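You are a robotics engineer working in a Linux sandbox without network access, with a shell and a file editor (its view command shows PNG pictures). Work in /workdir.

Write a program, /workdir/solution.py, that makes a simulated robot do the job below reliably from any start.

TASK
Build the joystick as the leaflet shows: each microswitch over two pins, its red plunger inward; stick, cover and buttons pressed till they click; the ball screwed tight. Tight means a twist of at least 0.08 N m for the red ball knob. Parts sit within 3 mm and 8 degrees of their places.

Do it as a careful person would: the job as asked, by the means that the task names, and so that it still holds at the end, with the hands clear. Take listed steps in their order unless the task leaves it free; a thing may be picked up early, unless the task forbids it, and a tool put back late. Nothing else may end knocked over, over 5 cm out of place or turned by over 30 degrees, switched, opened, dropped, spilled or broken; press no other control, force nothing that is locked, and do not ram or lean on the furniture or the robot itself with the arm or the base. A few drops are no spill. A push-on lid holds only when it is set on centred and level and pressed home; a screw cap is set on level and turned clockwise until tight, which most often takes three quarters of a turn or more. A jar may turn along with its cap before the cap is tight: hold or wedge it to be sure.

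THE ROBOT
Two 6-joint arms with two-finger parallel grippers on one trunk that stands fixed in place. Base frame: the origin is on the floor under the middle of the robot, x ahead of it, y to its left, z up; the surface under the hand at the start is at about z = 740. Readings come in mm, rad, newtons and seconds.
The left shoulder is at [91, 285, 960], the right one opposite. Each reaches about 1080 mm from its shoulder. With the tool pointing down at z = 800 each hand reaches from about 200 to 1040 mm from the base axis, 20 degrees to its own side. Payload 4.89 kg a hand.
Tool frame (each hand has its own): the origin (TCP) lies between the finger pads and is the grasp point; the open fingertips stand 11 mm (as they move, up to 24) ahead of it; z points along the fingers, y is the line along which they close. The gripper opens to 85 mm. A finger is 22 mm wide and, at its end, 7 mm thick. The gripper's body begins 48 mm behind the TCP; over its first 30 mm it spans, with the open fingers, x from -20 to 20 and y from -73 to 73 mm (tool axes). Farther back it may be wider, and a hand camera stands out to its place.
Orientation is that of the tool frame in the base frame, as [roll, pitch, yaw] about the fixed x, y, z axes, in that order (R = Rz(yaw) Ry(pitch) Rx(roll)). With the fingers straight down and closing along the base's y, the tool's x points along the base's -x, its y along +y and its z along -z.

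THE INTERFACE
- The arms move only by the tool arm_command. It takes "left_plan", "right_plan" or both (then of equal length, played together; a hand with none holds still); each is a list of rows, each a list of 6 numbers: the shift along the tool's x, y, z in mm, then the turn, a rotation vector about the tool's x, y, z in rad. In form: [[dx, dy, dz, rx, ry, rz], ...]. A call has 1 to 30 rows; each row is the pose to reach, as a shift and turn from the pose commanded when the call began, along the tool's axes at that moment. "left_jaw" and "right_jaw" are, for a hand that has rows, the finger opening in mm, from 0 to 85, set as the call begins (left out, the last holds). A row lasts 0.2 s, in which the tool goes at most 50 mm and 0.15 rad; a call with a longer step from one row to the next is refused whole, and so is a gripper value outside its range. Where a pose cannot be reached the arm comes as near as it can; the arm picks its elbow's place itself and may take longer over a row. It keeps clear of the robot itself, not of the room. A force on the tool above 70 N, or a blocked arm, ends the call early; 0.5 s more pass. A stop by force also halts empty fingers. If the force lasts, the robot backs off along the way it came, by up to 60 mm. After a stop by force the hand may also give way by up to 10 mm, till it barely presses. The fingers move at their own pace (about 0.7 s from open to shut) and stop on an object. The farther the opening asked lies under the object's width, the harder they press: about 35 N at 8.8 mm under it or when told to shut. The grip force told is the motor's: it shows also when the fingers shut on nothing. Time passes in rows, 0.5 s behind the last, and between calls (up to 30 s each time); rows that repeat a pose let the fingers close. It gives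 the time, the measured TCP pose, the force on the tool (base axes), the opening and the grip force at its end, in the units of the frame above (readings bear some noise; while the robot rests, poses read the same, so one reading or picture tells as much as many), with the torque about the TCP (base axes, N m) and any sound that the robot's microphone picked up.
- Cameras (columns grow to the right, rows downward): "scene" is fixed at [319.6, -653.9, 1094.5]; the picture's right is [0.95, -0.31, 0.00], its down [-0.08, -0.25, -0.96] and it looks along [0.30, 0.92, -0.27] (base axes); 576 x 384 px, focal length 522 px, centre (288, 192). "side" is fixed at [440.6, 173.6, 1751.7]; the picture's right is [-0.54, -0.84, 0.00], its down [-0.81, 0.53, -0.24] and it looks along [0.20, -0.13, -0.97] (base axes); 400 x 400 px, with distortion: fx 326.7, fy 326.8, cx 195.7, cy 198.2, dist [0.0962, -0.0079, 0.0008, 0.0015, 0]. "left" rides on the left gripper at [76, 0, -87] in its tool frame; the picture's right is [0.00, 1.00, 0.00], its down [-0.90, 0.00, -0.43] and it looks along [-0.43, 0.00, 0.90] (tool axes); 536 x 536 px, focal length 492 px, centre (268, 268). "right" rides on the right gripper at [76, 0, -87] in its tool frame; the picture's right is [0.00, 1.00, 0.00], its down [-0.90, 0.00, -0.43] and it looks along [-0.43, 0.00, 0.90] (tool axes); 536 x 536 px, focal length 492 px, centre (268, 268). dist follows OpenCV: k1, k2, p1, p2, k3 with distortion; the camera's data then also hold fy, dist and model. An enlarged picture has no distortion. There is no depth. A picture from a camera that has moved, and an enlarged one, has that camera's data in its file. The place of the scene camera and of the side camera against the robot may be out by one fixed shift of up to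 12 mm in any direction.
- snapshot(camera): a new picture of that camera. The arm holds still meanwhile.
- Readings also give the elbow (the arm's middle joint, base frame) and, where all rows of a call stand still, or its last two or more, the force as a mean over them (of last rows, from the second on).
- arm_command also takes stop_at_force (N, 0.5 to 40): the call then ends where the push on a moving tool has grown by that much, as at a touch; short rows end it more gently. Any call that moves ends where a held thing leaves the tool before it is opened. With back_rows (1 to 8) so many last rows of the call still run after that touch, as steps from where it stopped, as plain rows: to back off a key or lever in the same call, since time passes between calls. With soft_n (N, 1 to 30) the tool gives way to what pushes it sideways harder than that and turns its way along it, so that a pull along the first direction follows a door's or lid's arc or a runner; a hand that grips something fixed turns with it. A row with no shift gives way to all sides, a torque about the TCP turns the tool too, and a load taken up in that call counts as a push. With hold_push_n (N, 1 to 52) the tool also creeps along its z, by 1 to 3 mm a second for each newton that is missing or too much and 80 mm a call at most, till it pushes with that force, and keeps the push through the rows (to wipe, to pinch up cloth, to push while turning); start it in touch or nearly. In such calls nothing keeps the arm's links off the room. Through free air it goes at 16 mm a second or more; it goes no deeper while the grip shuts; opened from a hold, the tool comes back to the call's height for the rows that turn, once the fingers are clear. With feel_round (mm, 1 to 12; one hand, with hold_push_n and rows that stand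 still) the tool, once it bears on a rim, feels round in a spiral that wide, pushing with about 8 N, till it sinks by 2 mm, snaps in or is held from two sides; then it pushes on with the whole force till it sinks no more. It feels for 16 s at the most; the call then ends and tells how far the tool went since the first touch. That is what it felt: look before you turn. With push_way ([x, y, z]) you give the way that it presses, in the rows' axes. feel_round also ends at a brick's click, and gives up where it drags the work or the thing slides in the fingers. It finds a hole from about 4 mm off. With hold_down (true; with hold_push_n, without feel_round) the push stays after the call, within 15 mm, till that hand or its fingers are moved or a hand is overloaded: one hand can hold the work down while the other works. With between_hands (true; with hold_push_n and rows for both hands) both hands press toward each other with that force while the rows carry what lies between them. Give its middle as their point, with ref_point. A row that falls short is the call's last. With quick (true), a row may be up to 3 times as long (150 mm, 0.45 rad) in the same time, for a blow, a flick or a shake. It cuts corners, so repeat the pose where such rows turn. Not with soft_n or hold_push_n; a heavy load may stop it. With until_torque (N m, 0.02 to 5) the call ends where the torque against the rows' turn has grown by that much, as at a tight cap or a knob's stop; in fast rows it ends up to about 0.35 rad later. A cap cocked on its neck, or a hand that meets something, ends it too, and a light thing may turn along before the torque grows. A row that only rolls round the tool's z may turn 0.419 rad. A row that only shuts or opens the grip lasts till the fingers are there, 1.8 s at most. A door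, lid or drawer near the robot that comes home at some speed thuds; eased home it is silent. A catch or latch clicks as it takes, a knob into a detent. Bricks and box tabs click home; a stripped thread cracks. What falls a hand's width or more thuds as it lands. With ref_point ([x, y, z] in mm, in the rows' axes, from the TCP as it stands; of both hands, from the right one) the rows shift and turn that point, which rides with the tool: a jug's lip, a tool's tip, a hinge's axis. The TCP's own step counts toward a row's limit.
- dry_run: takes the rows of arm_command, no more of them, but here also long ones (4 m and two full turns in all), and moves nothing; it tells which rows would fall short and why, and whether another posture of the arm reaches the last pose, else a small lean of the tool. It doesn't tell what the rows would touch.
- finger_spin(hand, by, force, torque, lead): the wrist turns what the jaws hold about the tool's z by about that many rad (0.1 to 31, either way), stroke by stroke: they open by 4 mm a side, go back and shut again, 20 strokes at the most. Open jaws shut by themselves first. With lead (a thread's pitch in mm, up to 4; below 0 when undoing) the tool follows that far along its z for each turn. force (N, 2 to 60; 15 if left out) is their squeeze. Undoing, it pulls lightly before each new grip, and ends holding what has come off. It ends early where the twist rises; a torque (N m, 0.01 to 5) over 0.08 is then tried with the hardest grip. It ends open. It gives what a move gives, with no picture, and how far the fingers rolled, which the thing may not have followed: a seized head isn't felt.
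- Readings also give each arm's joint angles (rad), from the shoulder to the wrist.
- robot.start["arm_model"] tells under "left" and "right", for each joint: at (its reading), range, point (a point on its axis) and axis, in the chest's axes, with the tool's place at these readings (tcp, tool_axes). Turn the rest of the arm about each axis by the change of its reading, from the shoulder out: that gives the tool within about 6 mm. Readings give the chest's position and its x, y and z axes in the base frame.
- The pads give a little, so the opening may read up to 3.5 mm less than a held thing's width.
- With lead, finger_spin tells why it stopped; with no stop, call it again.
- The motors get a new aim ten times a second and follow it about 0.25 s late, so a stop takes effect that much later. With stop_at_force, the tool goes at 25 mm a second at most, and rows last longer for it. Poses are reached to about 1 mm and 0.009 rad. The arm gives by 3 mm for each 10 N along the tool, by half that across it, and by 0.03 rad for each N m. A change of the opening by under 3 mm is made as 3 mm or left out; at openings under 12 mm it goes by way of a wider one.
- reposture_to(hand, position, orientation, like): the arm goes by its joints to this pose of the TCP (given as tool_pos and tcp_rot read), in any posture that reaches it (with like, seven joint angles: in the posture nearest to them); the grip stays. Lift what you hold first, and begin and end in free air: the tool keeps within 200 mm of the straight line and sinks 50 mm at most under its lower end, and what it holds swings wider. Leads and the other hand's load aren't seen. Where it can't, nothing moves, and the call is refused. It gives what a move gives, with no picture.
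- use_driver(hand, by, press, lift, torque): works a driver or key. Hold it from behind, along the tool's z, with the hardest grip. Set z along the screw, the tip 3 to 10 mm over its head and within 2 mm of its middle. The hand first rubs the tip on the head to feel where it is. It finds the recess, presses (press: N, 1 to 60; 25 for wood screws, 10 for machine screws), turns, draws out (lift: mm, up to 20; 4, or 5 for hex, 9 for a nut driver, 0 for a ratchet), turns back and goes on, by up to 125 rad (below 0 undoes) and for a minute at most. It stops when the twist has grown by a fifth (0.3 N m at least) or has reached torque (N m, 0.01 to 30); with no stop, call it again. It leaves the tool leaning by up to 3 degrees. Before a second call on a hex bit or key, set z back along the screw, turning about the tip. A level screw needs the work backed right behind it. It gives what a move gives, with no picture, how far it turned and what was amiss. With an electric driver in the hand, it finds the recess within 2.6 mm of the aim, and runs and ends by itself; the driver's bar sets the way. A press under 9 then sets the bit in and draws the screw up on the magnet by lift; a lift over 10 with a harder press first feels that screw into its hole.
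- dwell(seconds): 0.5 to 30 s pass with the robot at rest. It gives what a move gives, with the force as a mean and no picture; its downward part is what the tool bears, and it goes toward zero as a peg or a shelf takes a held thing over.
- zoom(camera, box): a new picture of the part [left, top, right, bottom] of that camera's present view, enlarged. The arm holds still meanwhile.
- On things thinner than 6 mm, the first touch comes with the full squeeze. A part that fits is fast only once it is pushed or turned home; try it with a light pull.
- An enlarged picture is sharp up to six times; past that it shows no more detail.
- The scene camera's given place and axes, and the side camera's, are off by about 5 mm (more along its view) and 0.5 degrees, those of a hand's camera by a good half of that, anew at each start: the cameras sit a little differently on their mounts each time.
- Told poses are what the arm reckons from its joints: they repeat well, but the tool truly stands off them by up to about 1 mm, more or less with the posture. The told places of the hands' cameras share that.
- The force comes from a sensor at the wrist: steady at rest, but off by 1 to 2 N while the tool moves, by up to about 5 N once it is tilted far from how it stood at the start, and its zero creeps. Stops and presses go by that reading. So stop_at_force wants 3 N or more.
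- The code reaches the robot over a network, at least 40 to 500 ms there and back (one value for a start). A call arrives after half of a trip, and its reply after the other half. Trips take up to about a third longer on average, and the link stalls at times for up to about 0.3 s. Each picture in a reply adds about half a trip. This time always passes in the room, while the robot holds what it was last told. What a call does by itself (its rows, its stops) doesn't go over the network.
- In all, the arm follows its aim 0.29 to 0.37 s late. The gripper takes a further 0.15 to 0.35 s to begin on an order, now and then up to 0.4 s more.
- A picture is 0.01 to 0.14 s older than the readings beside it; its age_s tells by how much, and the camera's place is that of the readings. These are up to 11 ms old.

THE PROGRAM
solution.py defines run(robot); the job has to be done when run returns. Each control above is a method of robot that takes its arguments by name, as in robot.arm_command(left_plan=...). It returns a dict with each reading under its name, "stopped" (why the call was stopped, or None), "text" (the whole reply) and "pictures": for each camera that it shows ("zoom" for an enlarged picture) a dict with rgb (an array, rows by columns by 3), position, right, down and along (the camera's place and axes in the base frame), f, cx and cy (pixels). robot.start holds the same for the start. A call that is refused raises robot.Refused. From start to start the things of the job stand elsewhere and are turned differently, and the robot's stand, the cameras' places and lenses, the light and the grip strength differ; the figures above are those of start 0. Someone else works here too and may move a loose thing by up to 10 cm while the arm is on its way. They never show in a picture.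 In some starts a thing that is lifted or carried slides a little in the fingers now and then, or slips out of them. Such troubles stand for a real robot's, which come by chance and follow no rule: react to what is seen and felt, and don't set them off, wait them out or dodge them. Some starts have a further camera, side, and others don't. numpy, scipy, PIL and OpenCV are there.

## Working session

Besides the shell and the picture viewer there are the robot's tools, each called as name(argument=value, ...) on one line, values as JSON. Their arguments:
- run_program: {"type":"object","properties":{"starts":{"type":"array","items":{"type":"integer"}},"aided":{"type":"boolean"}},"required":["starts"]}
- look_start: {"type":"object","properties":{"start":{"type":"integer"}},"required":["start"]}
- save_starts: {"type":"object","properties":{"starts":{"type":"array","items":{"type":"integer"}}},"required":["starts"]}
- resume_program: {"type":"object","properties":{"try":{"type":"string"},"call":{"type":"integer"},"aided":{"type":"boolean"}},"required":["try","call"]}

Start 0 reads:
time_s: 0.0
left_tool_pos: [674.6, 424.5, 1030.5]
left_tcp_rot: [3.138, -0.002, 3.14]
left_wrist_force: [0.0, 0.0, 0.0]
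left_ft_torque: [0.0, 0.0, 0.0]
left_finger_gap: 85.0
left_finger_force: 0.0
left_joint angles: [-0.225, 0.286, 0.0, 1.531, 1.815, 1.574, -0.227]
left_elbow: [178.1, 440.1, 1368.1]
right_tool_pos: [542.3, -142.8, 1086.9]
right_tcp_rot: [-3.14, 0.002, -3.141]
right_wrist_force: [0.0, 0.0, 0.0]
right_ft_torque: [0.0, 0.0, 0.0]
right_finger_gap: 85.0
right_finger_force: 0.1
right_joint angles: [0.279, 0.122, 0.0, 1.585, 1.707, 1.573, 0.278]
right_elbow: [107.8, -399.0, 1381.9]
chest position: [-0.1, -0.1, 960.0]
chest axes: [[1.0, 0.0, 0.0], [0.0, 1.0, 0.0], [0.0, 0.0, 1.0]]
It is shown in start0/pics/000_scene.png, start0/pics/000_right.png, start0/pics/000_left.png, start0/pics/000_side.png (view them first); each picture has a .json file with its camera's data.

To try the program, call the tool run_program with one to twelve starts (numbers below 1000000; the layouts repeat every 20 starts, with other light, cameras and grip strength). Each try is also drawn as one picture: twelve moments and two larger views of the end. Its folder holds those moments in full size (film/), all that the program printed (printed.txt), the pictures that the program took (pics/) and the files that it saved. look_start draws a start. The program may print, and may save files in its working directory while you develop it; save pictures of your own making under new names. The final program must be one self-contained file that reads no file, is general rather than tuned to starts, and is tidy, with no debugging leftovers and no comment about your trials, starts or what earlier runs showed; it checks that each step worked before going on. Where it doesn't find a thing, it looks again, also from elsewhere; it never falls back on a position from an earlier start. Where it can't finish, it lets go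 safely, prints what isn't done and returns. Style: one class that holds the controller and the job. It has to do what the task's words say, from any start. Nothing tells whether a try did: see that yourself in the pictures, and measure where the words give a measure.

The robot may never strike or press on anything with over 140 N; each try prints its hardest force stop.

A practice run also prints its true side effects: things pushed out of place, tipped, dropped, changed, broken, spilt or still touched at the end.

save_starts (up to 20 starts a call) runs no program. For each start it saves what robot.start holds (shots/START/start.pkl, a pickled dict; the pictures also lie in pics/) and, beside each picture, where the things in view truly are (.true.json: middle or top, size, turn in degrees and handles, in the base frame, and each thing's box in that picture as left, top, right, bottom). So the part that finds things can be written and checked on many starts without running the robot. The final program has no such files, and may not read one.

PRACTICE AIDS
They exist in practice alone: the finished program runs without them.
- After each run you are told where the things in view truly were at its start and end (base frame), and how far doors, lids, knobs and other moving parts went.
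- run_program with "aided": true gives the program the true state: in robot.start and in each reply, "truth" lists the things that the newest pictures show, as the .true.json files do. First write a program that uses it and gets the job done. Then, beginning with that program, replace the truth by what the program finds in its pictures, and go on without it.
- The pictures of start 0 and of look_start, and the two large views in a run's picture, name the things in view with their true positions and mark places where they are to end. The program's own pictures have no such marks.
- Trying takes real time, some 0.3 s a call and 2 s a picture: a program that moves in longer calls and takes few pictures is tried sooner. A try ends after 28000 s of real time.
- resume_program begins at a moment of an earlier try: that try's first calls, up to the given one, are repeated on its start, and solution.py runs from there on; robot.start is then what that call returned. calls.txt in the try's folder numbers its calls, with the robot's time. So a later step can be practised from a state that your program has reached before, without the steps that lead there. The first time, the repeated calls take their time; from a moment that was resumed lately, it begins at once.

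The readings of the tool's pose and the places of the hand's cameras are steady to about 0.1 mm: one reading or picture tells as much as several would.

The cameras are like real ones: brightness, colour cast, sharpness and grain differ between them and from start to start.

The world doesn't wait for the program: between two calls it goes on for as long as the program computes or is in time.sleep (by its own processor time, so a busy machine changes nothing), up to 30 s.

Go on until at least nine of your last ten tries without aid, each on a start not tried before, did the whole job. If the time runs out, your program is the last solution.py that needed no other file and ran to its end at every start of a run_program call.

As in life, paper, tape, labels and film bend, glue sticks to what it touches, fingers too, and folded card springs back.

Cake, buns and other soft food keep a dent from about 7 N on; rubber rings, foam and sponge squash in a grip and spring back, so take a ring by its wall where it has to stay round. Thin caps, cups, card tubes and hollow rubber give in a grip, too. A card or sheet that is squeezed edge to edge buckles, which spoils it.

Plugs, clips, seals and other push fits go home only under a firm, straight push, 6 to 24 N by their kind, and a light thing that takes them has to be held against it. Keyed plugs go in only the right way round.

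```bash
cd /workdir; ls -laR . | head -50; nproc; free -g; python3 -c "import cv2, numpy, scipy; print(cv2.__version__, numpy.__version__, scipy.__version__)"; for f in start0/pics/*.json; do echo $f; cat $f; echo; done
```

```text
.:
total 16
drwxr-xr-x  4 agent agent 4096 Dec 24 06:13 .
drwxr-xr-x 22 root  root  4096 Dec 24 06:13 ..
drwxr-xr-x  2 agent agent 4096 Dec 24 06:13 pics
drwxr-xr-x  3 agent agent 4096 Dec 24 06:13 start0

./pics:
total 8
drwxr-xr-x 2 agent agent 4096 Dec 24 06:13 .
drwxr-xr-x 4 agent agent 4096 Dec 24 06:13 ..

./start0:
total 12
drwxr-xr-x 3 agent agent 4096 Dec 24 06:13 .
drwxr-xr-x 4 agent agent 4096 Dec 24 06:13 ..
drwxr-xr-x 2 agent agent 4096 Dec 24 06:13 pics

./start0/pics:
total 1356
drwxr-xr-x 2 agent agent   4096 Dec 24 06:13 .
drwxr-xr-x 3 agent agent   4096 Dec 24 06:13 ..
-rw-r--r-- 1 agent agent    190 Jan  1  1970 000_left.json
-rw-r--r-- 1 agent agent 358462 Jan  1  1970 000_left.png
-rw-r--r-- 1 agent agent    191 Jan  1  1970 000_right.json
-rw-r--r-- 1 agent agent 330111 Jan  1  1970 000_right.png
-rw-r--r-- 1 agent agent    197 Jan  1  1970 000_scene.json
-rw-r--r-- 1 agent agent 383117 Jan  1  1970 000_scene.png
-rw-r--r-- 1 agent agent    272 Jan  1  1970 000_side.json
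-rw-r--r-- 1 agent agent 284126 Jan  1  1970 000_side.png
2
               total        used        free      shared  buff/cache   available
Mem:               3           0           3           0           0           3
Swap:              0           0           0
4.12.0 2.3.5 1.16.1
start0/pics/000_left.json
{"position": [599.1, 423.6, 1117.7], "right": [0.0, 1.0, 0.0037], "down": [0.9041, -0.0016, 0.4273], "along": [0.4273, 0.0034, -0.9041], "f": 491.9, "cx": 268.0, "cy": 268.0, "age_s": 0.066}
start0/pics/000_right.json
{"position": [465.0, -142.1, 1173.3], "right": [-0.0013, 1.0, -0.0004], "down": [0.9028, 0.0013, 0.43], "along": [0.43, 0.0002, -0.9028], "f": 491.9, "cx": 268.0, "cy": 268.0, "age_s": 0.079}
start0/pics/000_scene.json
{"position": [319.6, -653.9, 1094.5], "right": [0.9505, -0.3106, 0.0], "down": [-0.0825, -0.2523, -0.9641], "along": [0.2995, 0.9164, -0.2654], "f": 522.2, "cx": 288.0, "cy": 192.0, "age_s": 0.078}
start0/pics/000_side.json
{"position": [440.6, 173.6, 1751.7], "right": [-0.5442, -0.8389, 0.0], "down": [-0.8146, 0.5285, -0.2389], "along": [0.2004, -0.13, -0.971], "f": 326.7, "cx": 195.7, "cy": 198.2, "fy": 326.8, "dist": [0.0962, -0.0079, 0.0008, 0.0015, 0], "model": "radial", "age_s": 0.077}
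```

View /workdir/start0/pics/000_scene.png

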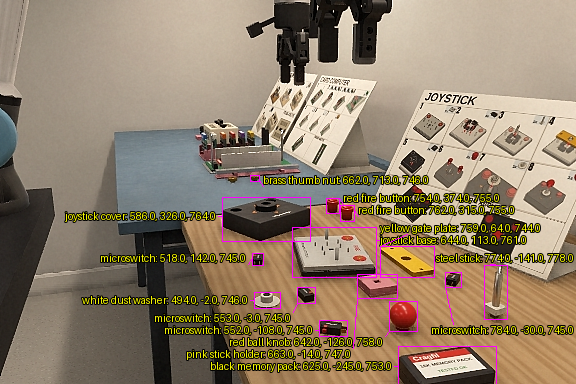

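View /workdir/start0/pics/000_right.png

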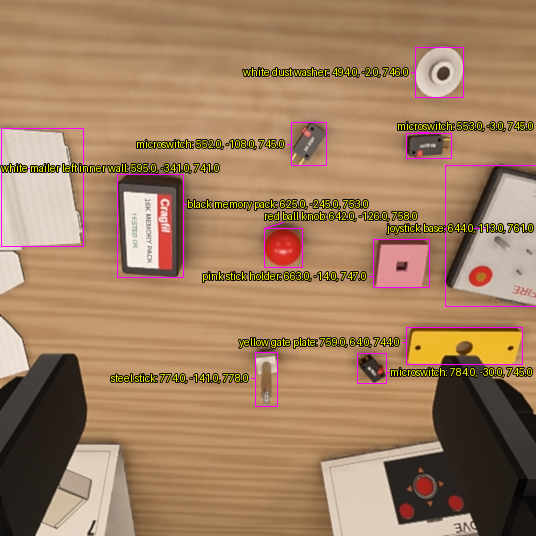

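View /workdir/start0/pics/000_left.png

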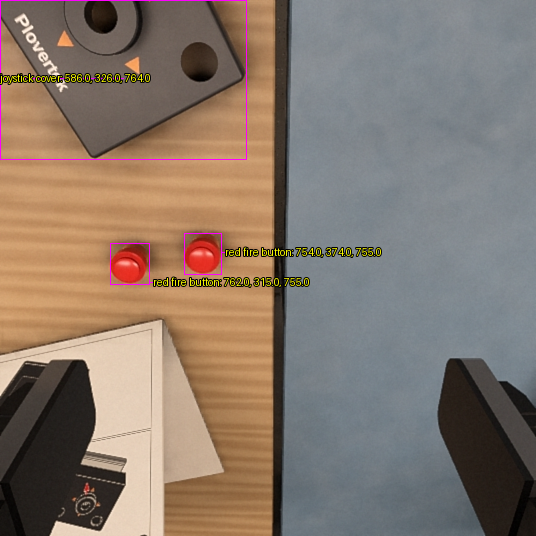

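View /workdir/start0/pics/000_side.png

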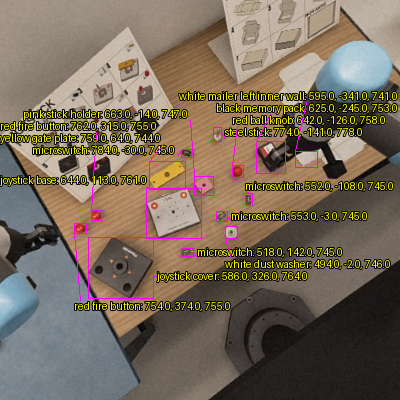

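save_starts(starts=[0,1,2,3,4,5,6,7,8,9,10,11,12,13,14,15,16,17,18,19])

```text
shots/0: start.pkl, pics/000_scene.true.json, pics/000_right.true.json, pics/000_left.true.json, pics/000_side.true.json
shots/1: start.pkl, pics/000_scene.true.json, pics/000_right.true.json, pics/000_left.true.json, pics/000_side.true.json
shots/2: start.pkl, pics/000_scene.true.json, pics/000_right.true.json, pics/000_left.true.json, pics/000_side.true.json
shots/3: start.pkl, pics/000_scene.true.json, pics/000_right.true.json, pics/000_left.true.json, pics/000_side.true.json
shots/4: start.pkl, pics/000_scene.true.json, pics/000_right.true.json, pics/000_left.true.json, pics/000_side.true.json
shots/5: start.pkl, pics/000_scene.true.json, pics/000_right.true.json, pics/000_left.true.json, pics/000_side.true.json
shots/6: start.pkl, pics/000_scene.true.json, pics/000_right.true.json, pics/000_left.true.json, pics/000_side.true.json
shots/7: start.pkl, pics/000_scene.true.json, pics/000_right.true.json, pics/000_left.true.json, pics/000_side.true.json
shots/8: start.pkl, pics/000_scene.true.json, pics/000_right.true.json, pics/000_left.true.json, pics/000_side.true.json
shots/9: start.pkl, pics/000_scene.true.json, pics/000_right.true.json, pics/000_left.true.json, pics/000_side.true.json
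shots/10: start.pkl, pics/000_scene.true.json, pics/000_right.true.json, pics/000_left.true.json, pics/000_side.true.json
shots/11: start.pkl, pics/000_scene.true.json, pics/000_right.true.json, pics/000_left.true.json, pics/000_side.true.json
shots/12: start.pkl, pics/000_scene.true.json, pics/000_right.true.json, pics/000_left.true.json, pics/000_side.true.json
shots/13: start.pkl, pics/000_scene.true.json, pics/000_right.true.json, pics/000_left.true.json, pics/000_side.true.json
shots/14: start.pkl, pics/000_scene.true.json, pics/000_right.true.json, pics/000_left.true.json, pics/000_side.true.json
shots/15: start.pkl, pics/000_scene.true.json, pics/000_right.true.json, pics/000_left.true.json, pics/000_side.true.json
shots/16: start.pkl, pics/000_scene.true.json, pics/000_right.true.json, pics/000_left.true.json, pics/000_side.true.json
shots/17: start.pkl, pics/000_scene.true.json, pics/000_right.true.json, pics/000_left.true.json, pics/000_side.true.json
shots/18: start.pkl, pics/000_scene.true.json, pics/000_right.true.json, pics/000_left.true.json, pics/000_side.true.json
shots/19: start.pkl, pics/000_scene.true.json, pics/000_right.true.json, pics/000_left.true.json, pics/000_side.true.json
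```

```bash
cd /workdir; ls shots/0 shots/0/pics; cat shots/0/pics/000_side.true.json; echo; python3 -c "
import pickle
s=pickle.load(open('shots/0/start.pkl','rb'))
for k,v in s.items():
    if k=='pictures':
        for c,p in v.items(): print(c,{a:(b if a!='rgb' else b.shape) for a,b in p.items()})
    else: print(k,v)
"
```

```text
shots/0:
pics
start.pkl

shots/0/pics:
000_left.json
000_left.png
000_left.true.json
000_right.json
000_right.png
000_right.true.json
000_scene.json
000_scene.png
000_scene.true.json
000_side.json
000_side.png
000_side.true.json
{"time_s": 0.0, "things": [{"name": "joystick base", "centre": [644.0, 113.0, 761.0], "size": [140.0, 124.0, 43.0], "yaw": -102.0, "tilt": 0, "foot_top_z": [740.0, 783.0], "box": [146, 188, 201, 238]}, {"name": "microswitch", "centre": [784.0, -30.0, 745.0], "size": [35.0, 19.0, 10.0], "yaw": 39.0, "tilt": 0, "foot_top_z": [740.0, 750.0], "box": [181, 149, 193, 157]}, {"name": "microswitch", "centre": [518.0, 142.0, 745.0], "size": [35.0, 19.0, 10.0], "yaw": 70.0, "tilt": 0, "foot_top_z": [740.0, 750.0], "box": [181, 248, 193, 256]}, {"name": "microswitch", "centre": [552.0, -108.0, 745.0], "size": [35.0, 19.0, 10.0], "yaw": 148.0, "tilt": 0, "foot_top_z": [740.0, 750.0], "box": [245, 193, 252, 205]}, {"name": "microswitch", "centre": [553.0, -3.0, 745.0], "size": [35.0, 19.0, 10.0], "yaw": -86.0, "tilt": 0, "foot_top_z": [740.0, 750.0], "box": [216, 211, 227, 221]}, {"name": "yellow gate plate", "centre": [759.0, 64.0, 744.0], "size": [112.0, 40.0, 8.0], "yaw": -90.0, "tilt": 0, "foot_top_z": [740.0, 748.0], "box": [149, 161, 185, 189]}, {"name": "white dust washer", "centre": [494.0, -2.0, 746.0], "size": [38.0, 38.0, 12.0], "yaw": 9.0, "tilt": 0, "foot_top_z": [740.0, 752.0], "box": [225, 226, 237, 238]}, {"name":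 "steel stick", "centre": [774.0, -141.0, 778.0], "size": [20.0, 20.0, 76.0], "yaw": -81.0, "tilt": 0, "foot_top_z": [740.0, 816.0], "box": [213, 127, 221, 141]}, {"name": "joystick cover", "centre": [586.0, 326.0, 764.0], "size": [140.0, 120.0, 48.0], "yaw": 26.0, "tilt": 0, "foot_top_z": [740.0, 788.0], "box": [88, 237, 153, 298]}, {"name": "red fire button", "centre": [762.0, 315.0, 755.0], "size": [28.0, 28.0, 30.0], "yaw": -139.0, "tilt": 0, "foot_top_z": [740.0, 770.0], "box": [91, 210, 101, 220]}, {"name": "red fire button", "centre": [754.0, 374.0, 755.0], "size": [28.0, 28.0, 30.0], "yaw": -63.0, "tilt": 0, "foot_top_z": [740.0, 770.0], "box": [74, 223, 86, 233]}, {"name": "red ball knob", "centre": [642.0, -126.0, 758.0], "size": [35.0, 33.0, 36.0], "yaw": -26.0, "tilt": 0, "foot_top_z": [740.0, 776.0], "box": [232, 165, 243, 177]}, {"name": "black memory pack", "centre": [625.0, -245.0, 753.0], "size": [88.0, 52.0, 26.0], "yaw": -4.0, "tilt": 0, "foot_top_z": [740.0, 766.0], "box": [256, 141, 285, 173]}, {"name": "pink stick holder", "centre": [663.0, -14.0, 747.0], "size": [44.0, 44.0, 14.0], "yaw": -90.0, "tilt": 0, "foot_top_z": [740.0, 754.0], "box": [194, 176, 213, 195]}, {"name": "white mailer left inner wall", "centre": [595.0, -341.0, 741.0], "handles": [[595.0, -323.0, 741.0]], "moves": "turns", "axis": [1.0, 0.0, 0.0], "pivot": [595.0, -367.0, 741.0], "now": 0.0, "shut_open": [90.0, 0.0], "box": [295, 151, 317, 167]}, {"name": "brass thumb nut", "centre": [662.0, 713.0, 746.0], "size": [25.0, 25.0, 13.0], "yaw": 90.0, "tilt": 0, "foot_top_z": [740.0, 753.0]}]}
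stopped None
text time_s: 0.0
left_tool_pos: [674.6, 424.5, 1030.5]
left_tcp_rot: [3.138, -0.002, 3.14]
left_wrist_force: [0.0, 0.0, 0.0]
left_ft_torque: [0.0, 0.0, 0.0]
left_finger_gap: 85.0
left_finger_force: 0.0
left_joint angles: [-0.225, 0.286, 0.0, 1.531, 1.815, 1.574, -0.227]
left_elbow: [178.1, 440.1, 1368.1]
right_tool_pos: [542.3, -142.8, 1086.9]
right_tcp_rot: [-3.14, 0.002, -3.141]
right_wrist_force: [0.0, 0.0, 0.0]
right_ft_torque: [0.0, 0.0, 0.0]
right_finger_gap: 85.0
right_finger_force: 0.1
right_joint angles: [0.279, 0.122, 0.0, 1.585, 1.707, 1.573, 0.278]
right_elbow: [107.8, -399.0, 1381.9]
chest position: [-0.1, -0.1, 960.0]
chest axes: [[1.0, 0.0, 0.0], [0.0, 1.0, 0.0], [0.0, 0.0, 1.0]]
time_s 0.0
left_tool_pos [674.6, 424.5, 1030.5]
left_tcp_rot [3.138, -0.002, 3.14]
left_wrist_force [0.0, 0.0, 0.0]
left_ft_torque [0.0, 0.0, 0.0]
left_finger_gap 85.0
left_finger_force 0.0
left_joint angles [-0.225, 0.286, 0.0, 1.531, 1.815, 1.574, -0.227]
left_elbow [178.1, 440.1, 1368.1]
right_tool_pos [542.3, -142.8, 1086.9]
right_tcp_rot [-3.14, 0.002, -3.141]
right_wrist_force [0.0, 0.0, 0.0]
right_ft_torque [0.0, 0.0, 0.0]
right_finger_gap 85.0
right_finger_force 0.1
right_joint angles [0.279, 0.122, 0.0, 1.585, 1.707, 1.573, 0.278]
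right_elbow [107.8, -399.0, 1381.9]
chest position [-0.1, -0.1, 960.0]
chest axes [[1.0, 0.0, 0.0], [0.0, 1.0, 0.0], [0.0, 0.0, 1.0]]
scene {'position': array([ 319.6, -653.9, 1094.5]), 'right': array([ 0.9505, -0.3106,  0.    ]), 'down': array([-0.0825, -0.2523, -0.9641]), 'along': array([ 0.2995,  0.9164, -0.2654]), 'f': 522.2, 'cx': 288.0, 'cy': 192.0, 'age_s': 0.078, 'rgb': (384, 576, 3)}
right {'position': array([ 465. , -142.1, 1173.3]), 'right': array([-1.3e-03,  1.0e+00, -4.0e-04]), 'down': array([0.9028, 0.0013, 0.43  ]), 'along': array([ 4.300e-01,  2.000e-04, -9.028e-01]), 'f': 491.9, 'cx': 268.0, 'cy': 268.0, 'age_s': 0.079, 'rgb': (536, 536, 3)}
left {'position': array([ 599.1,  423.6, 1117.7]), 'right': array([0.    , 1.    , 0.0037]), 'down': array([ 0.9041, -0.0016,  0.4273]), 'along': array([ 0.4273,  0.0034, -0.9041]), 'f': 491.9, 'cx': 268.0, 'cy': 268.0, 'age_s': 0.066, 'rgb': (536, 536, 3)}
side {'position': array([ 440.6,  173.6, 1751.7]), 'right': array([-0.5442, -0.8389,  0.    ]), 'down': array([-0.8146,  0.5285, -0.2389]), 'along': array([ 0.2004, -0.13  , -0.971 ]), 'f': 326.7, 'cx': 195.7, 'cy': 198.2, 'fy': 326.8, 'dist': array([ 0.0962, -0.0079,  0.0008,  0.0015,  0.    ]), 'model': 'radial', 'age_s': 0.077, 'rgb': (400, 400, 3)}
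arm_model {'left': {'at': [-0.2255, 0.28623, 0.0, 1.52996, 1.81532, 1.57411, -0.22654], 'range': [[-2.96706, 2.96706], [-1.65806, 1.95477], [0.0, 0.0], [0.03491, 2.86234], [-1.15192, 4.76475], [-2.96706, 2.96706], [-3.05433, 3.05433]], 'point': [[60.0, 420.0, 0.0], [90.9, 285.5, 0.0], [90.9, 285.5, 0.0], [178.5, 440.0, 407.7], [549.1, 525.0, 312.5], [577.5, 401.3, 312.5], [674.8, 423.9, 212.4]], 'axis': [[0.0, 0.0, -1.0], [-0.2236, 0.9747, 0.0], [0.0, 0.0, 0.0], [-0.2236, 0.9747, 0.0], [0.2236, -0.9747, 0.0], [0.9747, 0.2236, -0.0009], [0.0016, -0.0031, 1.0]], 'slides': [False, False, False, False, False, False, False], 'tcp': [674.6, 424.4, 70.4], 'tool_axes': [[-1.0, 0.001, 0.0016], [0.001, 1.0, 0.0031], [-0.0016, 0.0031, -1.0]]}, 'right': {'at': [0.2789, 0.1213, 0.0, 1.58528, 1.7078, 1.57219, 0.27821], 'range': [[-2.96706, 2.96706], [-1.65806, 1.95477], [0.0, 0.0], [0.03491, 2.86234], [-1.15192, 4.76475], [-2.96706, 2.96706], [-3.05433, 3.05433]], 'point': [[60.0, -420.0, 0.0], [22.0, -287.3, 0.0], [22.0, -287.3, 0.0], [107.5, -399.1, 421.9], [480.9, -292.2, 368.8], [445.9, -170.1, 368.8], [542.2, -142.7, 268.9]], 'axis': [[0.0, 0.0, 1.0], [-0.2753, 0.9614, 0.0], [0.0, 0.0, 0.0], [-0.2753, 0.9614, 0.0], [0.2753, -0.9614, 0.0], [-0.9614, -0.2753, -0.0011], [0.0014, -0.001, -1.0]], 'slides': [False, False, False, False, False, False, False], 'tcp': [542.4, -142.8, 126.8], 'tool_axes': [[-1.0, -0.0006, -0.0014], [-0.0006, 1.0, -0.001], [0.0014, -0.001, -1.0]]}}
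```

```bash
cd /workdir; cat > tools_list.py <<'E'
import json,glob,pickle
for s in range(20):
    T={}
    for f in glob.glob(f'shots/{s}/pics/*.true.json'):
        for t in json.load(open(f))['things']:
            T[(t['name'],tuple(t['centre']))]=t
    st=pickle.load(open(f'shots/{s}/start.pkl','rb'))
    print('==',s,st['left_tool_pos'],st['right_tool_pos'],st['chest position'],list(st['pictures']), [p['rgb'].shape[:2] for p in st['pictures'].values()],[round(p['f']) for p in st['pictures'].values()])
    for k in sorted(T):
        t=T[k]
        print('   ',t['name'],t['centre'],t.get('size'),t.get('yaw'),t.get('tilt'),t.get('foot_top_z'))
E
python3 tools_list.py | head -230
```

```text
== 0 [674.6, 424.5, 1030.5] [542.3, -142.8, 1086.9] [-0.1, -0.1, 960.0] ['scene', 'right', 'left', 'side'] [(384, 576), (536, 536), (536, 536), (400, 400)] [522, 492, 492, 327]
    black memory pack [625.0, -245.0, 753.0] [88.0, 52.0, 26.0] -4.0 0 [740.0, 766.0]
    brass thumb nut [662.0, 713.0, 746.0] [25.0, 25.0, 13.0] 90.0 0 [740.0, 753.0]
    joystick base [644.0, 113.0, 761.0] [140.0, 124.0, 43.0] -102.0 0 [740.0, 783.0]
    joystick cover [586.0, 326.0, 764.0] [140.0, 120.0, 48.0] 26.0 0 [740.0, 788.0]
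    microswitch [518.0, 142.0, 745.0] [35.0, 19.0, 10.0] 70.0 0 [740.0, 750.0]
    microswitch [552.0, -108.0, 745.0] [35.0, 19.0, 10.0] 148.0 0 [740.0, 750.0]
    microswitch [553.0, -3.0, 745.0] [35.0, 19.0, 10.0] -86.0 0 [740.0, 750.0]
    microswitch [784.0, -30.0, 745.0] [35.0, 19.0, 10.0] 39.0 0 [740.0, 750.0]
    pink stick holder [663.0, -14.0, 747.0] [44.0, 44.0, 14.0] -90.0 0 [740.0, 754.0]
    red ball knob [642.0, -126.0, 758.0] [35.0, 33.0, 36.0] -26.0 0 [740.0, 776.0]
    red fire button [754.0, 374.0, 755.0] [28.0, 28.0, 30.0] -63.0 0 [740.0, 770.0]
    red fire button [762.0, 315.0, 755.0] [28.0, 28.0, 30.0] -139.0 0 [740.0, 770.0]
    steel stick [774.0, -141.0, 778.0] [20.0, 20.0, 76.0] -81.0 0 [740.0, 816.0]
    white dust washer [494.0, -2.0, 746.0] [38.0, 38.0, 12.0] 9.0 0 [740.0, 752.0]
    white mailer left inner wall [595.0, -341.0, 741.0] None None None None
    yellow gate plate [759.0, 64.0, 744.0] [112.0, 40.0, 8.0] -90.0 0 [740.0, 748.0]
== 1 [629.7, 192.2, 1085.2] [531.7, -175.3, 1050.8] [-0.1, -0.3, 959.9] ['scene', 'right', 'left', 'side'] [(384, 576), (536, 536), (536, 536), (400, 400)] [528, 492, 492, 396]
    black memory pack [525.0, -395.0, 753.0] [88.0, 52.0, 26.0] -4.0 0 [740.0, 766.0]
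    joystick base [543.0, -42.0, 761.0] [140.0, 124.0, 43.0] -86.0 0 [740.0, 783.0]
    joystick cover [437.0, 140.0, 764.0] [140.0, 120.0, 48.0] 93.0 0 [740.0, 788.0]
    joystick leaflet [855.0, -40.0, 873.0] [420.0, 193.0, 265.0] -96.0 0 [740.0, 1005.0]
    microswitch [362.0, -197.0, 745.0] [35.0, 19.0, 10.0] 31.0 0 [740.0, 750.0]
    microswitch [416.0, -145.0, 745.0] [35.0, 19.0, 10.0] -162.0 0 [740.0, 750.0]
    microswitch [512.0, -261.0, 745.0] [35.0, 19.0, 10.0] 162.0 0 [740.0, 750.0]
    microswitch [628.0, -345.0, 745.0] [35.0, 19.0, 10.0] -137.0 0 [740.0, 750.0]
    pink stick holder [563.0, -164.0, 747.0] [44.0, 44.0, 14.0] -90.0 0 [740.0, 754.0]
    red ball knob [388.0, -77.0, 758.0] [35.0, 33.0, 36.0] -26.0 0 [740.0, 776.0]
    red fire button [572.0, 163.0, 755.0] [28.0, 28.0, 30.0] -68.0 0 [740.0, 770.0]
    red fire button [648.0, 131.0, 755.0] [28.0, 28.0, 30.0] -163.0 0 [740.0, 770.0]
    steel stick [493.0, -217.0, 778.0] [20.0, 20.0, 76.0] 19.0 0 [740.0, 816.0]
    white dust washer [656.0, 19.0, 746.0] [38.0, 38.0, 12.0] 90.0 0 [740.0, 752.0]
    white mailer left inner wall [495.0, -491.0, 741.0] None None None None
    yellow gate plate [678.0, -236.0, 744.0] [112.0, 40.0, 8.0] 78.0 0 [740.0, 748.0]
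== 2 [555.0, 389.9, 1034.5] [548.0, -117.8, 1025.3] [0.1, -0.1, 960.0] ['scene', 'right', 'left', 'side'] [(384, 576), (536, 536), (536, 536), (400, 400)] [459, 492, 492, 384]
    brass thumb nut [550.0, 563.0, 746.0] [25.0, 25.0, 13.0] 90.0 0 [740.0, 753.0]
    brass thumb nut [612.0, 563.0, 746.0] [25.0, 25.0, 13.0] 90.0 0 [740.0, 753.0]
    holding bar [640.0, 627.0, 758.0] [20.0, 248.0, 8.0] -90.0 0 [754.0, 762.0]
    joystick base [538.0, 21.0, 761.0] [140.0, 124.0, 43.0] -171.0 0 [740.0, 783.0]
    joystick cover [476.0, 179.0, 764.0] [140.0, 120.0, 48.0] -89.0 0 [740.0, 788.0]
    microswitch [403.0, -270.0, 745.0] [35.0, 19.0, 10.0] -34.0 0 [740.0, 750.0]
    microswitch [562.0, -211.0, 745.0] [35.0, 19.0, 10.0] 179.0 0 [740.0, 750.0]
    microswitch [636.0, -306.0, 745.0] [35.0, 19.0, 10.0] 37.0 0 [740.0, 750.0]
    microswitch [699.0, -2.0, 745.0] [35.0, 19.0, 10.0] 58.0 0 [740.0, 750.0]
    pink stick holder [613.0, -164.0, 747.0] [44.0, 44.0, 14.0] -90.0 0 [740.0, 754.0]
    red ball knob [660.0, -75.0, 758.0] [35.0, 33.0, 36.0] -45.0 0 [740.0, 776.0]
    red fire button [695.0, 172.0, 755.0] [28.0, 28.0, 30.0] 16.0 0 [740.0, 770.0]
    red fire button [771.0, 239.0, 755.0] [28.0, 28.0, 30.0] 33.0 0 [740.0, 770.0]
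    steel stick [480.0, -229.0, 778.0] [20.0, 20.0, 76.0] -27.0 0 [740.0, 816.0]
    white dust washer [584.0, 157.0, 746.0] [38.0, 38.0, 12.0] 137.0 0 [740.0, 752.0]
    yellow gate plate [691.0, -175.0, 744.0] [112.0, 40.0, 8.0] 86.0 0 [740.0, 748.0]
== 3 [655.2, 263.3, 1077.0] [526.7, -192.5, 1078.5] [0.1, 0.1, 960.1] ['scene', 'right', 'left', 'side'] [(384, 576), (536, 536), (536, 536), (400, 400)] [526, 492, 492, 534]
    black memory pack [575.0, -295.0, 753.0] [88.0, 52.0, 26.0] -4.0 0 [740.0, 766.0]
    joystick base [570.0, 94.0, 761.0] [140.0, 124.0, 43.0] -88.0 0 [740.0, 783.0]
    joystick cover [491.0, 290.0, 764.0] [140.0, 120.0, 48.0] -7.0 0 [740.0, 788.0]
    microswitch [447.0, 87.0, 745.0] [35.0, 19.0, 10.0] 49.0 0 [740.0, 750.0]
    microswitch [451.0, -158.0, 745.0] [35.0, 19.0, 10.0] -91.0 0 [740.0, 750.0]
    microswitch [470.0, -103.0, 745.0] [35.0, 19.0, 10.0] 25.0 0 [740.0, 750.0]
    microswitch [739.0, -83.0, 745.0] [35.0, 19.0, 10.0] 110.0 0 [740.0, 750.0]
    pink stick holder [613.0, -64.0, 747.0] [44.0, 44.0, 14.0] -90.0 0 [740.0, 754.0]
    red ball knob [599.0, -193.0, 758.0] [35.0, 33.0, 36.0] 3.0 0 [740.0, 776.0]
    red fire button [654.0, 260.0, 755.0] [28.0, 28.0, 30.0] 113.0 0 [740.0, 770.0]
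    red fire button [662.0, 318.0, 755.0] [28.0, 28.0, 30.0] -70.0 0 [740.0, 770.0]
    steel stick [655.0, 210.0, 778.0] [20.0, 20.0, 76.0] -156.0 0 [740.0, 816.0]
    white dust washer [709.0, -152.0, 746.0] [38.0, 38.0, 12.0] -140.0 0 [740.0, 752.0]
    white mailer left inner wall [545.0, -391.0, 741.0] None None None None
    white mailer left wall top [545.0, -420.0, 741.0] None None None None
    yellow gate plate [744.0, 133.0, 744.0] [112.0, 40.0, 8.0] 85.0 0 [740.0, 748.0]
== 4 [549.5, 110.5, 1035.5] [566.8, -431.3, 1066.2] [-0.1, 0.0, 960.1] ['scene', 'right', 'left', 'side'] [(384, 576), (536, 536), (536, 536), (400, 400)] [513, 492, 492, 491]
    joystick base [504.0, 52.0, 761.0] [140.0, 124.0, 43.0] 96.0 0 [740.0, 783.0]
    joystick cover [539.0, 289.0, 764.0] [140.0, 120.0, 48.0] 79.0 0 [740.0, 788.0]
    microswitch [383.0, -212.0, 745.0] [35.0, 19.0, 10.0] -76.0 0 [740.0, 750.0]
    microswitch [392.0, -105.0, 745.0] [35.0, 19.0, 10.0] 83.0 0 [740.0, 750.0]
    microswitch [402.0, 206.0, 745.0] [35.0, 19.0, 10.0] 5.0 0 [740.0, 750.0]
    microswitch [522.0, -133.0, 745.0] [35.0, 19.0, 10.0] -121.0 0 [740.0, 750.0]
    red ball knob [478.0, -62.0, 758.0] [35.0, 33.0, 36.0] 161.0 0 [740.0, 776.0]
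    red fire button [552.0, 172.0, 755.0] [28.0, 28.0, 30.0] 61.0 0 [740.0, 770.0]
    red fire button [585.0, -132.0, 755.0] [28.0, 28.0, 30.0] -111.0 0 [740.0, 770.0]
    steel stick [401.0, 11.0, 778.0] [20.0, 20.0, 76.0] 105.0 0 [740.0, 816.0]
    white dust washer [460.0, -181.0, 746.0] [38.0, 38.0, 12.0] 120.0 0 [740.0, 752.0]
    white mailer left back ear [577.0, -455.0, 741.0] None None None None
    white mailer left inner wall [495.0, -391.0, 741.0] None None None None
    white mailer left outer wall [495.0, -450.0, 741.0] None None None None
    white mailer left wall top [495.0, -420.0, 741.0] None None None None
    yellow gate plate [655.0, 127.0, 744.0] [112.0, 40.0, 8.0] -73.0 0 [740.0, 748.0]
== 5 [524.3, 198.5, 1070.8] [653.4, -295.5, 1083.2] [0.2, 0.1, 960.0] ['scene', 'right', 'left', 'side'] [(384, 576), (536, 536), (536, 536), (400, 400)] [528, 492, 492, 321]
    black memory pack [625.0, -295.0, 753.0] [88.0, 52.0, 26.0] -4.0 0 [740.0, 766.0]
    joystick base [653.0, 65.0, 761.0] [140.0, 124.0, 43.0] -85.0 0 [740.0, 783.0]
    joystick cover [602.0, 248.0, 764.0] [140.0, 120.0, 48.0] 108.0 0 [740.0, 788.0]
    microswitch [513.0, -239.0, 745.0] [35.0, 19.0, 10.0] 136.0 0 [740.0, 750.0]
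    microswitch [557.0, -135.0, 745.0] [35.0, 19.0, 10.0] -18.0 0 [740.0, 750.0]
    microswitch [660.0, -131.0, 745.0] [35.0, 19.0, 10.0] -54.0 0 [740.0, 750.0]
    microswitch [792.0, -57.0, 745.0] [35.0, 19.0, 10.0] -63.0 0 [740.0, 750.0]
    red ball knob [780.0, 16.0, 758.0] [35.0, 33.0, 36.0] -138.0 0 [740.0, 776.0]
    red fire button [484.0, 79.0, 755.0] [28.0, 28.0, 30.0] 32.0 0 [740.0, 770.0]
    red fire button [768.0, 113.0, 755.0] [28.0, 28.0, 30.0] -63.0 0 [740.0, 770.0]
    steel stick [515.0, -6.0, 778.0] [20.0, 20.0, 76.0] -24.0 0 [740.0, 816.0]
    white dust washer [605.0, -212.0, 746.0] [38.0, 38.0, 12.0] 130.0 0 [740.0, 752.0]
    white mailer left back ear [677.0, -455.0, 741.0] None None None None
    white mailer left inner wall [595.0, -391.0, 741.0] None None None None
    white mailer left wall top [595.0, -420.0, 741.0] None None None None
    yellow gate plate [780.0, 221.0, 744.0] [112.0, 40.0, 8.0] -95.0 0 [740.0, 748.0]
== 6 [647.0, 295.9, 1032.3] [670.3, -290.4, 1076.2] [-0.0, -0.2, 960.1] ['scene', 'right', 'left', 'side'] [(384, 576), (536, 536), (536, 536), (400, 400)] [490, 492, 492, 400]
    black memory pack [625.0, -395.0, 753.0] [88.0, 52.0, 26.0] -4.0 0 [740.0, 766.0]
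    brass thumb nut [662.0, 563.0, 746.0] [25.0, 25.0, 13.0] 90.0 0 [740.0, 753.0]
    joystick base [640.0, -6.0, 761.0] [140.0, 124.0, 43.0] 89.0 0 [740.0, 783.0]
    joystick cover [578.0, 175.0, 764.0] [140.0, 120.0, 48.0] 174.0 0 [740.0, 788.0]
    joystick leaflet [912.0, -149.0, 873.0] [420.0, 193.0, 265.0] -84.0 0 [740.0, 1005.0]
    microswitch [475.0, -57.0, 745.0] [35.0, 19.0, 10.0] 54.0 0 [740.0, 750.0]
    microswitch [500.0, 29.0, 745.0] [35.0, 19.0, 10.0] 24.0 0 [740.0, 750.0]
    microswitch [505.0, -143.0, 745.0] [35.0, 19.0, 10.0] 95.0 0 [740.0, 750.0]
    microswitch [565.0, -311.0, 745.0] [35.0, 19.0, 10.0] -39.0 0 [740.0, 750.0]
    pink stick holder [663.0, -164.0, 747.0] [44.0, 44.0, 14.0] -90.0 0 [740.0, 754.0]
    red ball knob [519.0, -255.0, 758.0] [35.0, 33.0, 36.0] 177.0 0 [740.0, 776.0]
    red fire button [801.0, 136.0, 755.0] [28.0, 28.0, 30.0] -30.0 0 [740.0, 770.0]
    red fire button [876.0, 155.0, 755.0] [28.0, 28.0, 30.0] 52.0 0 [740.0, 770.0]
    steel stick [591.0, -227.0, 778.0] [20.0, 20.0, 76.0] -4.0 0 [740.0, 816.0]
    white dust washer [721.0, -256.0, 746.0] [38.0, 38.0, 12.0] -77.0 0 [740.0, 752.0]
    yellow gate plate [746.0, 2.0, 744.0] [112.0, 40.0, 8.0] -91.0 0 [740.0, 748.0]
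== 7 [644.4, 393.8, 1058.0] [550.6, -106.0, 1062.1] [0.1, 0.1, 960.1] ['scene', 'right', 'left', 'side'] [(384, 576), (536, 536), (536, 536), (400, 400)] [528, 492, 492, 372]
    black memory pack [625.0, -245.0, 753.0] [88.0, 52.0, 26.0] -4.0 0 [740.0, 766.0]
    joystick base [610.0, 110.0, 761.0] [140.0, 124.0, 43.0] -90.0 0 [740.0, 783.0]
    joystick cover [657.0, 405.0, 764.0] [140.0, 120.0, 48.0] 141.0 0 [740.0, 788.0]
    microswitch [483.0, 231.0, 745.0] [35.0, 19.0, 10.0] -102.0 0 [740.0, 750.0]
    microswitch [504.0, 120.0, 745.0] [35.0, 19.0, 10.0] -110.0 0 [740.0, 750.0]
    microswitch [559.0, -169.0, 745.0] [35.0, 19.0, 10.0] -32.0 0 [740.0, 750.0]
    microswitch [728.0, -28.0, 745.0] [35.0, 19.0, 10.0] 55.0 0 [740.0, 750.0]
    pink stick holder [663.0, -14.0, 747.0] [44.0, 44.0, 14.0] -90.0 0 [740.0, 754.0]
    red ball knob [698.0, -104.0, 758.0] [35.0, 33.0, 36.0] -135.0 0 [740.0, 776.0]
    red fire button [569.0, 250.0, 755.0] [28.0, 28.0, 30.0] 150.0 0 [740.0, 770.0]
    red fire button [811.0, 334.0, 755.0] [28.0, 28.0, 30.0] 180.0 0 [740.0, 770.0]
    steel stick [783.0, -113.0, 778.0] [20.0, 20.0, 76.0] -150.0 0 [740.0, 816.0]
    white dust washer [543.0, -109.0, 746.0] [38.0, 38.0, 12.0] 91.0 0 [740.0, 752.0]
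    white mailer left inner wall [595.0, -341.0, 741.0] None None None None
    white mailer left wall top [595.0, -370.0, 741.0] None None None None
    yellow gate plate [764.0, 104.0, 744.0] [112.0, 40.0, 8.0] -84.0 0 [740.0, 748.0]
== 8 [611.2, 256.6, 998.6] [604.6, -207.8, 1020.3] [-0.1, -0.1, 960.1] ['scene', 'right', 'left', 'side'] [(384, 576), (536, 536), (536, 536), (400, 400)] [528, 492, 492, 414]
    black memory pack [575.0, -295.0, 753.0] [88.0, 52.0, 26.0] -4.0 0 [740.0, 766.0]
    joystick base [615.0, 70.0, 761.0] [140.0, 124.0, 43.0] -86.0 0 [740.0, 783.0]
    joystick cover [501.0, 273.0, 764.0] [140.0, 120.0, 48.0] 158.0 0 [740.0, 788.0]
    microswitch [422.0, -123.0, 745.0] [35.0, 19.0, 10.0] 80.0 0 [740.0, 750.0]
    microswitch [443.0, -55.0, 745.0] [35.0, 19.0, 10.0] 82.0 0 [740.0, 750.0]
    microswitch [488.0, -128.0, 745.0] [35.0, 19.0, 10.0] 65.0 0 [740.0, 750.0]
    microswitch [747.0, -72.0, 745.0] [35.0, 19.0, 10.0] -27.0 0 [740.0, 750.0]
    pink stick holder [613.0, -64.0, 747.0] [44.0, 44.0, 14.0] -90.0 0 [740.0, 754.0]
    red ball knob [729.0, 55.0, 758.0] [35.0, 33.0, 36.0] 13.0 0 [740.0, 776.0]
    red fire button [491.0, 151.0, 755.0] [28.0, 28.0, 30.0] 106.0 0 [740.0, 770.0]
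    red fire button [682.0, 355.0, 755.0] [28.0, 28.0, 30.0] 22.0 0 [740.0, 770.0]
    steel stick [740.0, -25.0, 778.0] [20.0, 20.0, 76.0] -68.0 0 [740.0, 816.0]
    white dust washer [592.0, -154.0, 746.0] [38.0, 38.0, 12.0] 74.0 0 [740.0, 752.0]
    white mailer left inner wall [545.0, -391.0, 741.0] None None None None
    white mailer left wall top [545.0, -420.0, 741.0] None None None None
    yellow gate plate [692.0, 220.0, 744.0] [112.0, 40.0, 8.0] -149.0 0 [740.0, 748.0]
== 9 [519.0, 211.1, 1075.7] [609.1, -204.3, 1076.8] [0.1, 0.0, 959.9] ['scene', 'right', 'left', 'side'] [(384, 576), (536, 536), (536, 536), (400, 400)] [528, 492, 492, 403]
    black memory pack [525.0, -295.0, 753.0] [88.0, 52.0, 26.0] -4.0 0 [740.0, 766.0]
    joystick base [537.0, 70.0, 761.0] [140.0, 124.0, 43.0] -90.0 0 [740.0, 783.0]
    joystick cover [434.0, 256.0, 764.0] [140.0, 120.0, 48.0] -97.0 0 [740.0, 788.0]
    microswitch [367.0, 133.0, 745.0] [35.0, 19.0, 10.0] 79.0 0 [740.0, 750.0]
    microswitch [431.0, -238.0, 745.0] [35.0, 19.0, 10.0] 13.0 0 [740.0, 750.0]
    microswitch [446.0, -137.0, 745.0] [35.0, 19.0, 10.0] 111.0 0 [740.0, 750.0]
    microswitch [642.0, -18.0, 745.0] [35.0, 19.0, 10.0] -74.0 0 [740.0, 750.0]
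    pink stick holder [563.0, -64.0, 747.0] [44.0, 44.0, 14.0] -90.0 0 [740.0, 754.0]
    red ball knob [460.0, -47.0, 758.0] [35.0, 33.0, 36.0] -4.0 0 [740.0, 776.0]
    red fire button [415.0, 85.0, 755.0] [28.0, 28.0, 30.0] 9.0 0 [740.0, 770.0]
    red fire button [694.0, -31.0, 755.0] [28.0, 28.0, 30.0] -67.0 0 [740.0, 770.0]
    steel stick [639.0, 197.0, 778.0] [20.0, 20.0, 76.0] -1.0 0 [740.0, 816.0]
    white dust washer [616.0, -157.0, 746.0] [38.0, 38.0, 12.0] -21.0 0 [740.0, 752.0]
    white mailer left inner wall [495.0, -391.0, 741.0] None None None None
    white mailer left wall top [495.0, -420.0, 741.0] None None None None
    yellow gate plate [648.0, 106.0, 744.0] [112.0, 40.0, 8.0] -97.0 0 [740.0, 748.0]
== 10 [560.0, 306.9, 1057.7] [639.9, -221.6, 996.7] [-0.1, -0.1, 960.1] ['scene', 'right', 'left', 'side'] [(384, 576), (536, 536), (536, 536), (400, 400)] [528, 492, 492, 434]
    black memory pack [575.0, -345.0, 753.0] [88.0, 52.0, 26.0] -4.0 0 [740.0, 766.0]
    joystick base [617.0, 14.0, 761.0] [140.0, 124.0, 43.0] -90.0 0 [740.0, 783.0]
    joystick cover [548.0, 206.0, 764.0] [140.0, 120.0, 48.0] -91.0 0 [740.0, 788.0]
    joystick leaflet [888.0, -37.0, 873.0] [420.0, 193.0, 265.0] -85.0 0 [740.0, 1005.0]
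    microswitch [431.0, 117.0, 745.0] [35.0, 19.0, 10.0] -143.0 0 [740.0, 750.0]
    microswitch [462.0, -210.0, 745.0] [35.0, 19.0, 10.0] 118.0 0 [740.0, 750.0]
    microswitch [467.0, -40.0, 745.0] [35.0, 19.0, 10.0] -165.0 0 [740.0, 750.0]
    microswitch [488.0, -137.0, 745.0] [35.0, 19.0, 10.0] -145.0 0 [740.0, 750.0]
    pink stick holder [613.0, -114.0, 747.0] [44.0, 44.0, 14.0] -90.0 0 [740.0, 754.0]
    red ball knob [536.0, -266.0, 758.0] [35.0, 33.0, 36.0] -88.0 0 [740.0, 776.0]
    red fire button [649.0, 282.0, 755.0] [28.0, 28.0, 30.0] 45.0 0 [740.0, 770.0]
    red fire button [676.0, 122.0, 755.0] [28.0, 28.0, 30.0] 61.0 0 [740.0, 770.0]
    steel stick [587.0, -261.0, 778.0] [20.0, 20.0, 76.0] 18.0 0 [740.0, 816.0]
    white dust washer [430.0, 56.0, 746.0] [38.0, 38.0, 12.0] 180.0 0 [740.0, 752.0]
    white mailer left inner wall [545.0, -441.0, 741.0] None None None None
    yellow gate plate [676.0, -235.0, 744.0] [112.0, 40.0, 8.0] 84.0 0 [740.0, 748.0]
== 11 [648.4, 235.0, 1030.3] [529.9, -286.6, 1057.5] [-0.2, 0.0, 959.9] ['scene', 'right', 'left', 'side'] [(384, 576), (536, 536), (536, 536), (400, 400)] [527, 492, 492, 426]
    black memory pack [675.0, -395.0, 753.0] [88.0, 52.0, 26.0] -4.0 0 [740.0, 766.0]
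    joystick base [703.0, -22.0, 761.0] [140.0, 124.0, 43.0] -75.0 0 [740.0, 783.0]
    joystick cover [634.0, 245.0, 764.0] [140.0, 120.0, 48.0] -59.0 0 [740.0, 788.0]
    microswitch [519.0, -229.0, 745.0] [35.0, 19.0, 10.0] -135.0 0 [740.0, 750.0]
    microswitch [564.0, -86.0, 745.0] [35.0, 19.0, 10.0] -123.0 0 [740.0, 750.0]
    microswitch [654.0, -147.0, 745.0] [35.0, 19.0, 10.0] 86.0 0 [740.0, 750.0]
    microswitch [817.0, -199.0, 745.0] [35.0, 19.0, 10.0] -11.0 0 [740.0, 750.0]
    pink stick holder [713.0, -164.0, 747.0] [44.0, 44.0, 14.0] -90.0 0 [740.0, 754.0]
    red ball knob [767.0, 176.0, 758.0] [35.0, 33.0, 36.0] 139.0 0 [740.0, 776.0]
    red fire button [771.0, 233.0, 755.0] [28.0, 28.0, 30.0] 91.0 0 [740.0, 770.0]
    red fire button [848.0, 96.0, 755.0] [28.0, 28.0, 30.0] 73.0 0 [740.0, 770.0]
    steel stick [568.0, -169.0, 778.0] [20.0, 20.0, 76.0] -136.0 0 [740.0, 816.0]
    white dust washer [625.0, -202.0, 746.0] [38.0, 38.0, 12.0] -95.0 0 [740.0, 752.0]
    white mailer left inner wall [645.0, -491.0, 741.0] None None None None
    white mailer left wall top [645.0, -520.0, 741.0] None None None None
    yellow gate plate [593.0, 99.0, 744.0] [112.0, 40.0, 8.0] 1.0 0 [740.0, 748.0]
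== 12 [598.5, 291.0, 1022.9] [546.4, -247.1, 1048.0] [0.1, -0.0, 959.9] ['scene', 'right', 'left', 'side'] [(384, 576), (536, 536), (536, 536), (400, 400)] [528, 492, 492, 415]
    black memory pack [625.0, -295.0, 753.0] [88.0, 52.0, 26.0] -4.0 0 [740.0, 766.0]
    joystick base [581.0, 95.0, 761.0] [140.0, 124.0, 43.0] -12.0 0 [740.0, 783.0]
    joystick cover [622.0, 273.0, 764.0] [140.0, 120.0, 48.0] -88.0 0 [740.0, 788.0]
    microswitch [473.0, -48.0, 745.0] [35.0, 19.0, 10.0] 54.0 0 [740.0, 750.0]
    microswitch [526.0, -70.0, 745.0] [35.0, 19.0, 10.0] 124.0 0 [740.0, 750.0]
    microswitch [594.0, -21.0, 745.0] [35.0, 19.0, 10.0] 151.0 0 [740.0, 750.0]
    microswitch [727.0, -236.0, 745.0] [35.0, 19.0, 10.0] -79.0 0 [740.0, 750.0]
    red ball knob [576.0, -134.0, 758.0] [35.0, 33.0, 36.0] -45.0 0 [740.0, 776.0]
    red fire button [763.0, 160.0, 755.0] [28.0, 28.0, 30.0] -147.0 0 [740.0, 770.0]
    red fire button [776.0, 330.0, 755.0] [28.0, 28.0, 30.0] -53.0 0 [740.0, 770.0]
    steel stick [601.0, -78.0, 778.0] [20.0, 20.0, 76.0] -4.0 0 [740.0, 816.0]
    white dust washer [662.0, -133.0, 746.0] [38.0, 38.0, 12.0] -109.0 0 [740.0, 752.0]
    white mailer left inner wall [595.0, -391.0, 741.0] None None None None
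    white mailer left outer wall [595.0, -450.0, 741.0] None None None None
    white mailer left wall top [595.0, -420.0, 741.0] None None None None
    yellow gate plate [753.0, 23.0, 744.0] [112.0, 40.0, 8.0] 87.0 0 [740.0, 748.0]
== 13 [526.0, 193.9, 1073.4] [598.4, -311.5, 1054.3] [0.1, 0.1, 959.9] ['scene', 'right', 'left', 'side'] [(384, 576), (536, 536), (536, 536), (400, 400)] [500, 492, 492, 433]
    black memory pack [575.0, -445.0, 753.0] [88.0, 52.0, 26.0] -4.0 0 [740.0, 766.0]
    joystick base [491.0, -124.0, 761.0] [140.0, 124.0, 43.0] 98.0 0 [740.0, 783.0]
    joystick cover [489.0, 113.0, 764.0] [140.0, 120.0, 48.0] 107.0 0 [740.0, 788.0]
    microswitch [548.0, -272.0, 745.0] [35.0, 19.0, 10.0] -179.0 0 [740.0, 750.0]
    microswitch [605.0, -278.0, 745.0] [35.0, 19.0, 10.0] -46.0 0 [740.0, 750.0]
    microswitch [632.0, -55.0, 745.0] [35.0, 19.0, 10.0] 164.0 0 [740.0, 750.0]
    microswitch [751.0, -173.0, 745.0] [35.0, 19.0, 10.0] -117.0 0 [740.0, 750.0]
    pink stick holder [613.0, -214.0, 747.0] [44.0, 44.0, 14.0] -90.0 0 [740.0, 754.0]
```

```bash
cd /workdir; python3 -c "
from PIL import Image
import glob
for k in range(2):
    W=Image.new('RGB',(576*3,384*4))
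    for i in range(10):
        im=Image.open(f'shots/{k*10+i}/pics/000_scene.png').resize((576,384))
        W.paste(im,((i%3)*576,(i//3)*384))
    W.save(f'pics/scenes{k}.png')
"
```

```text
(no output)
```

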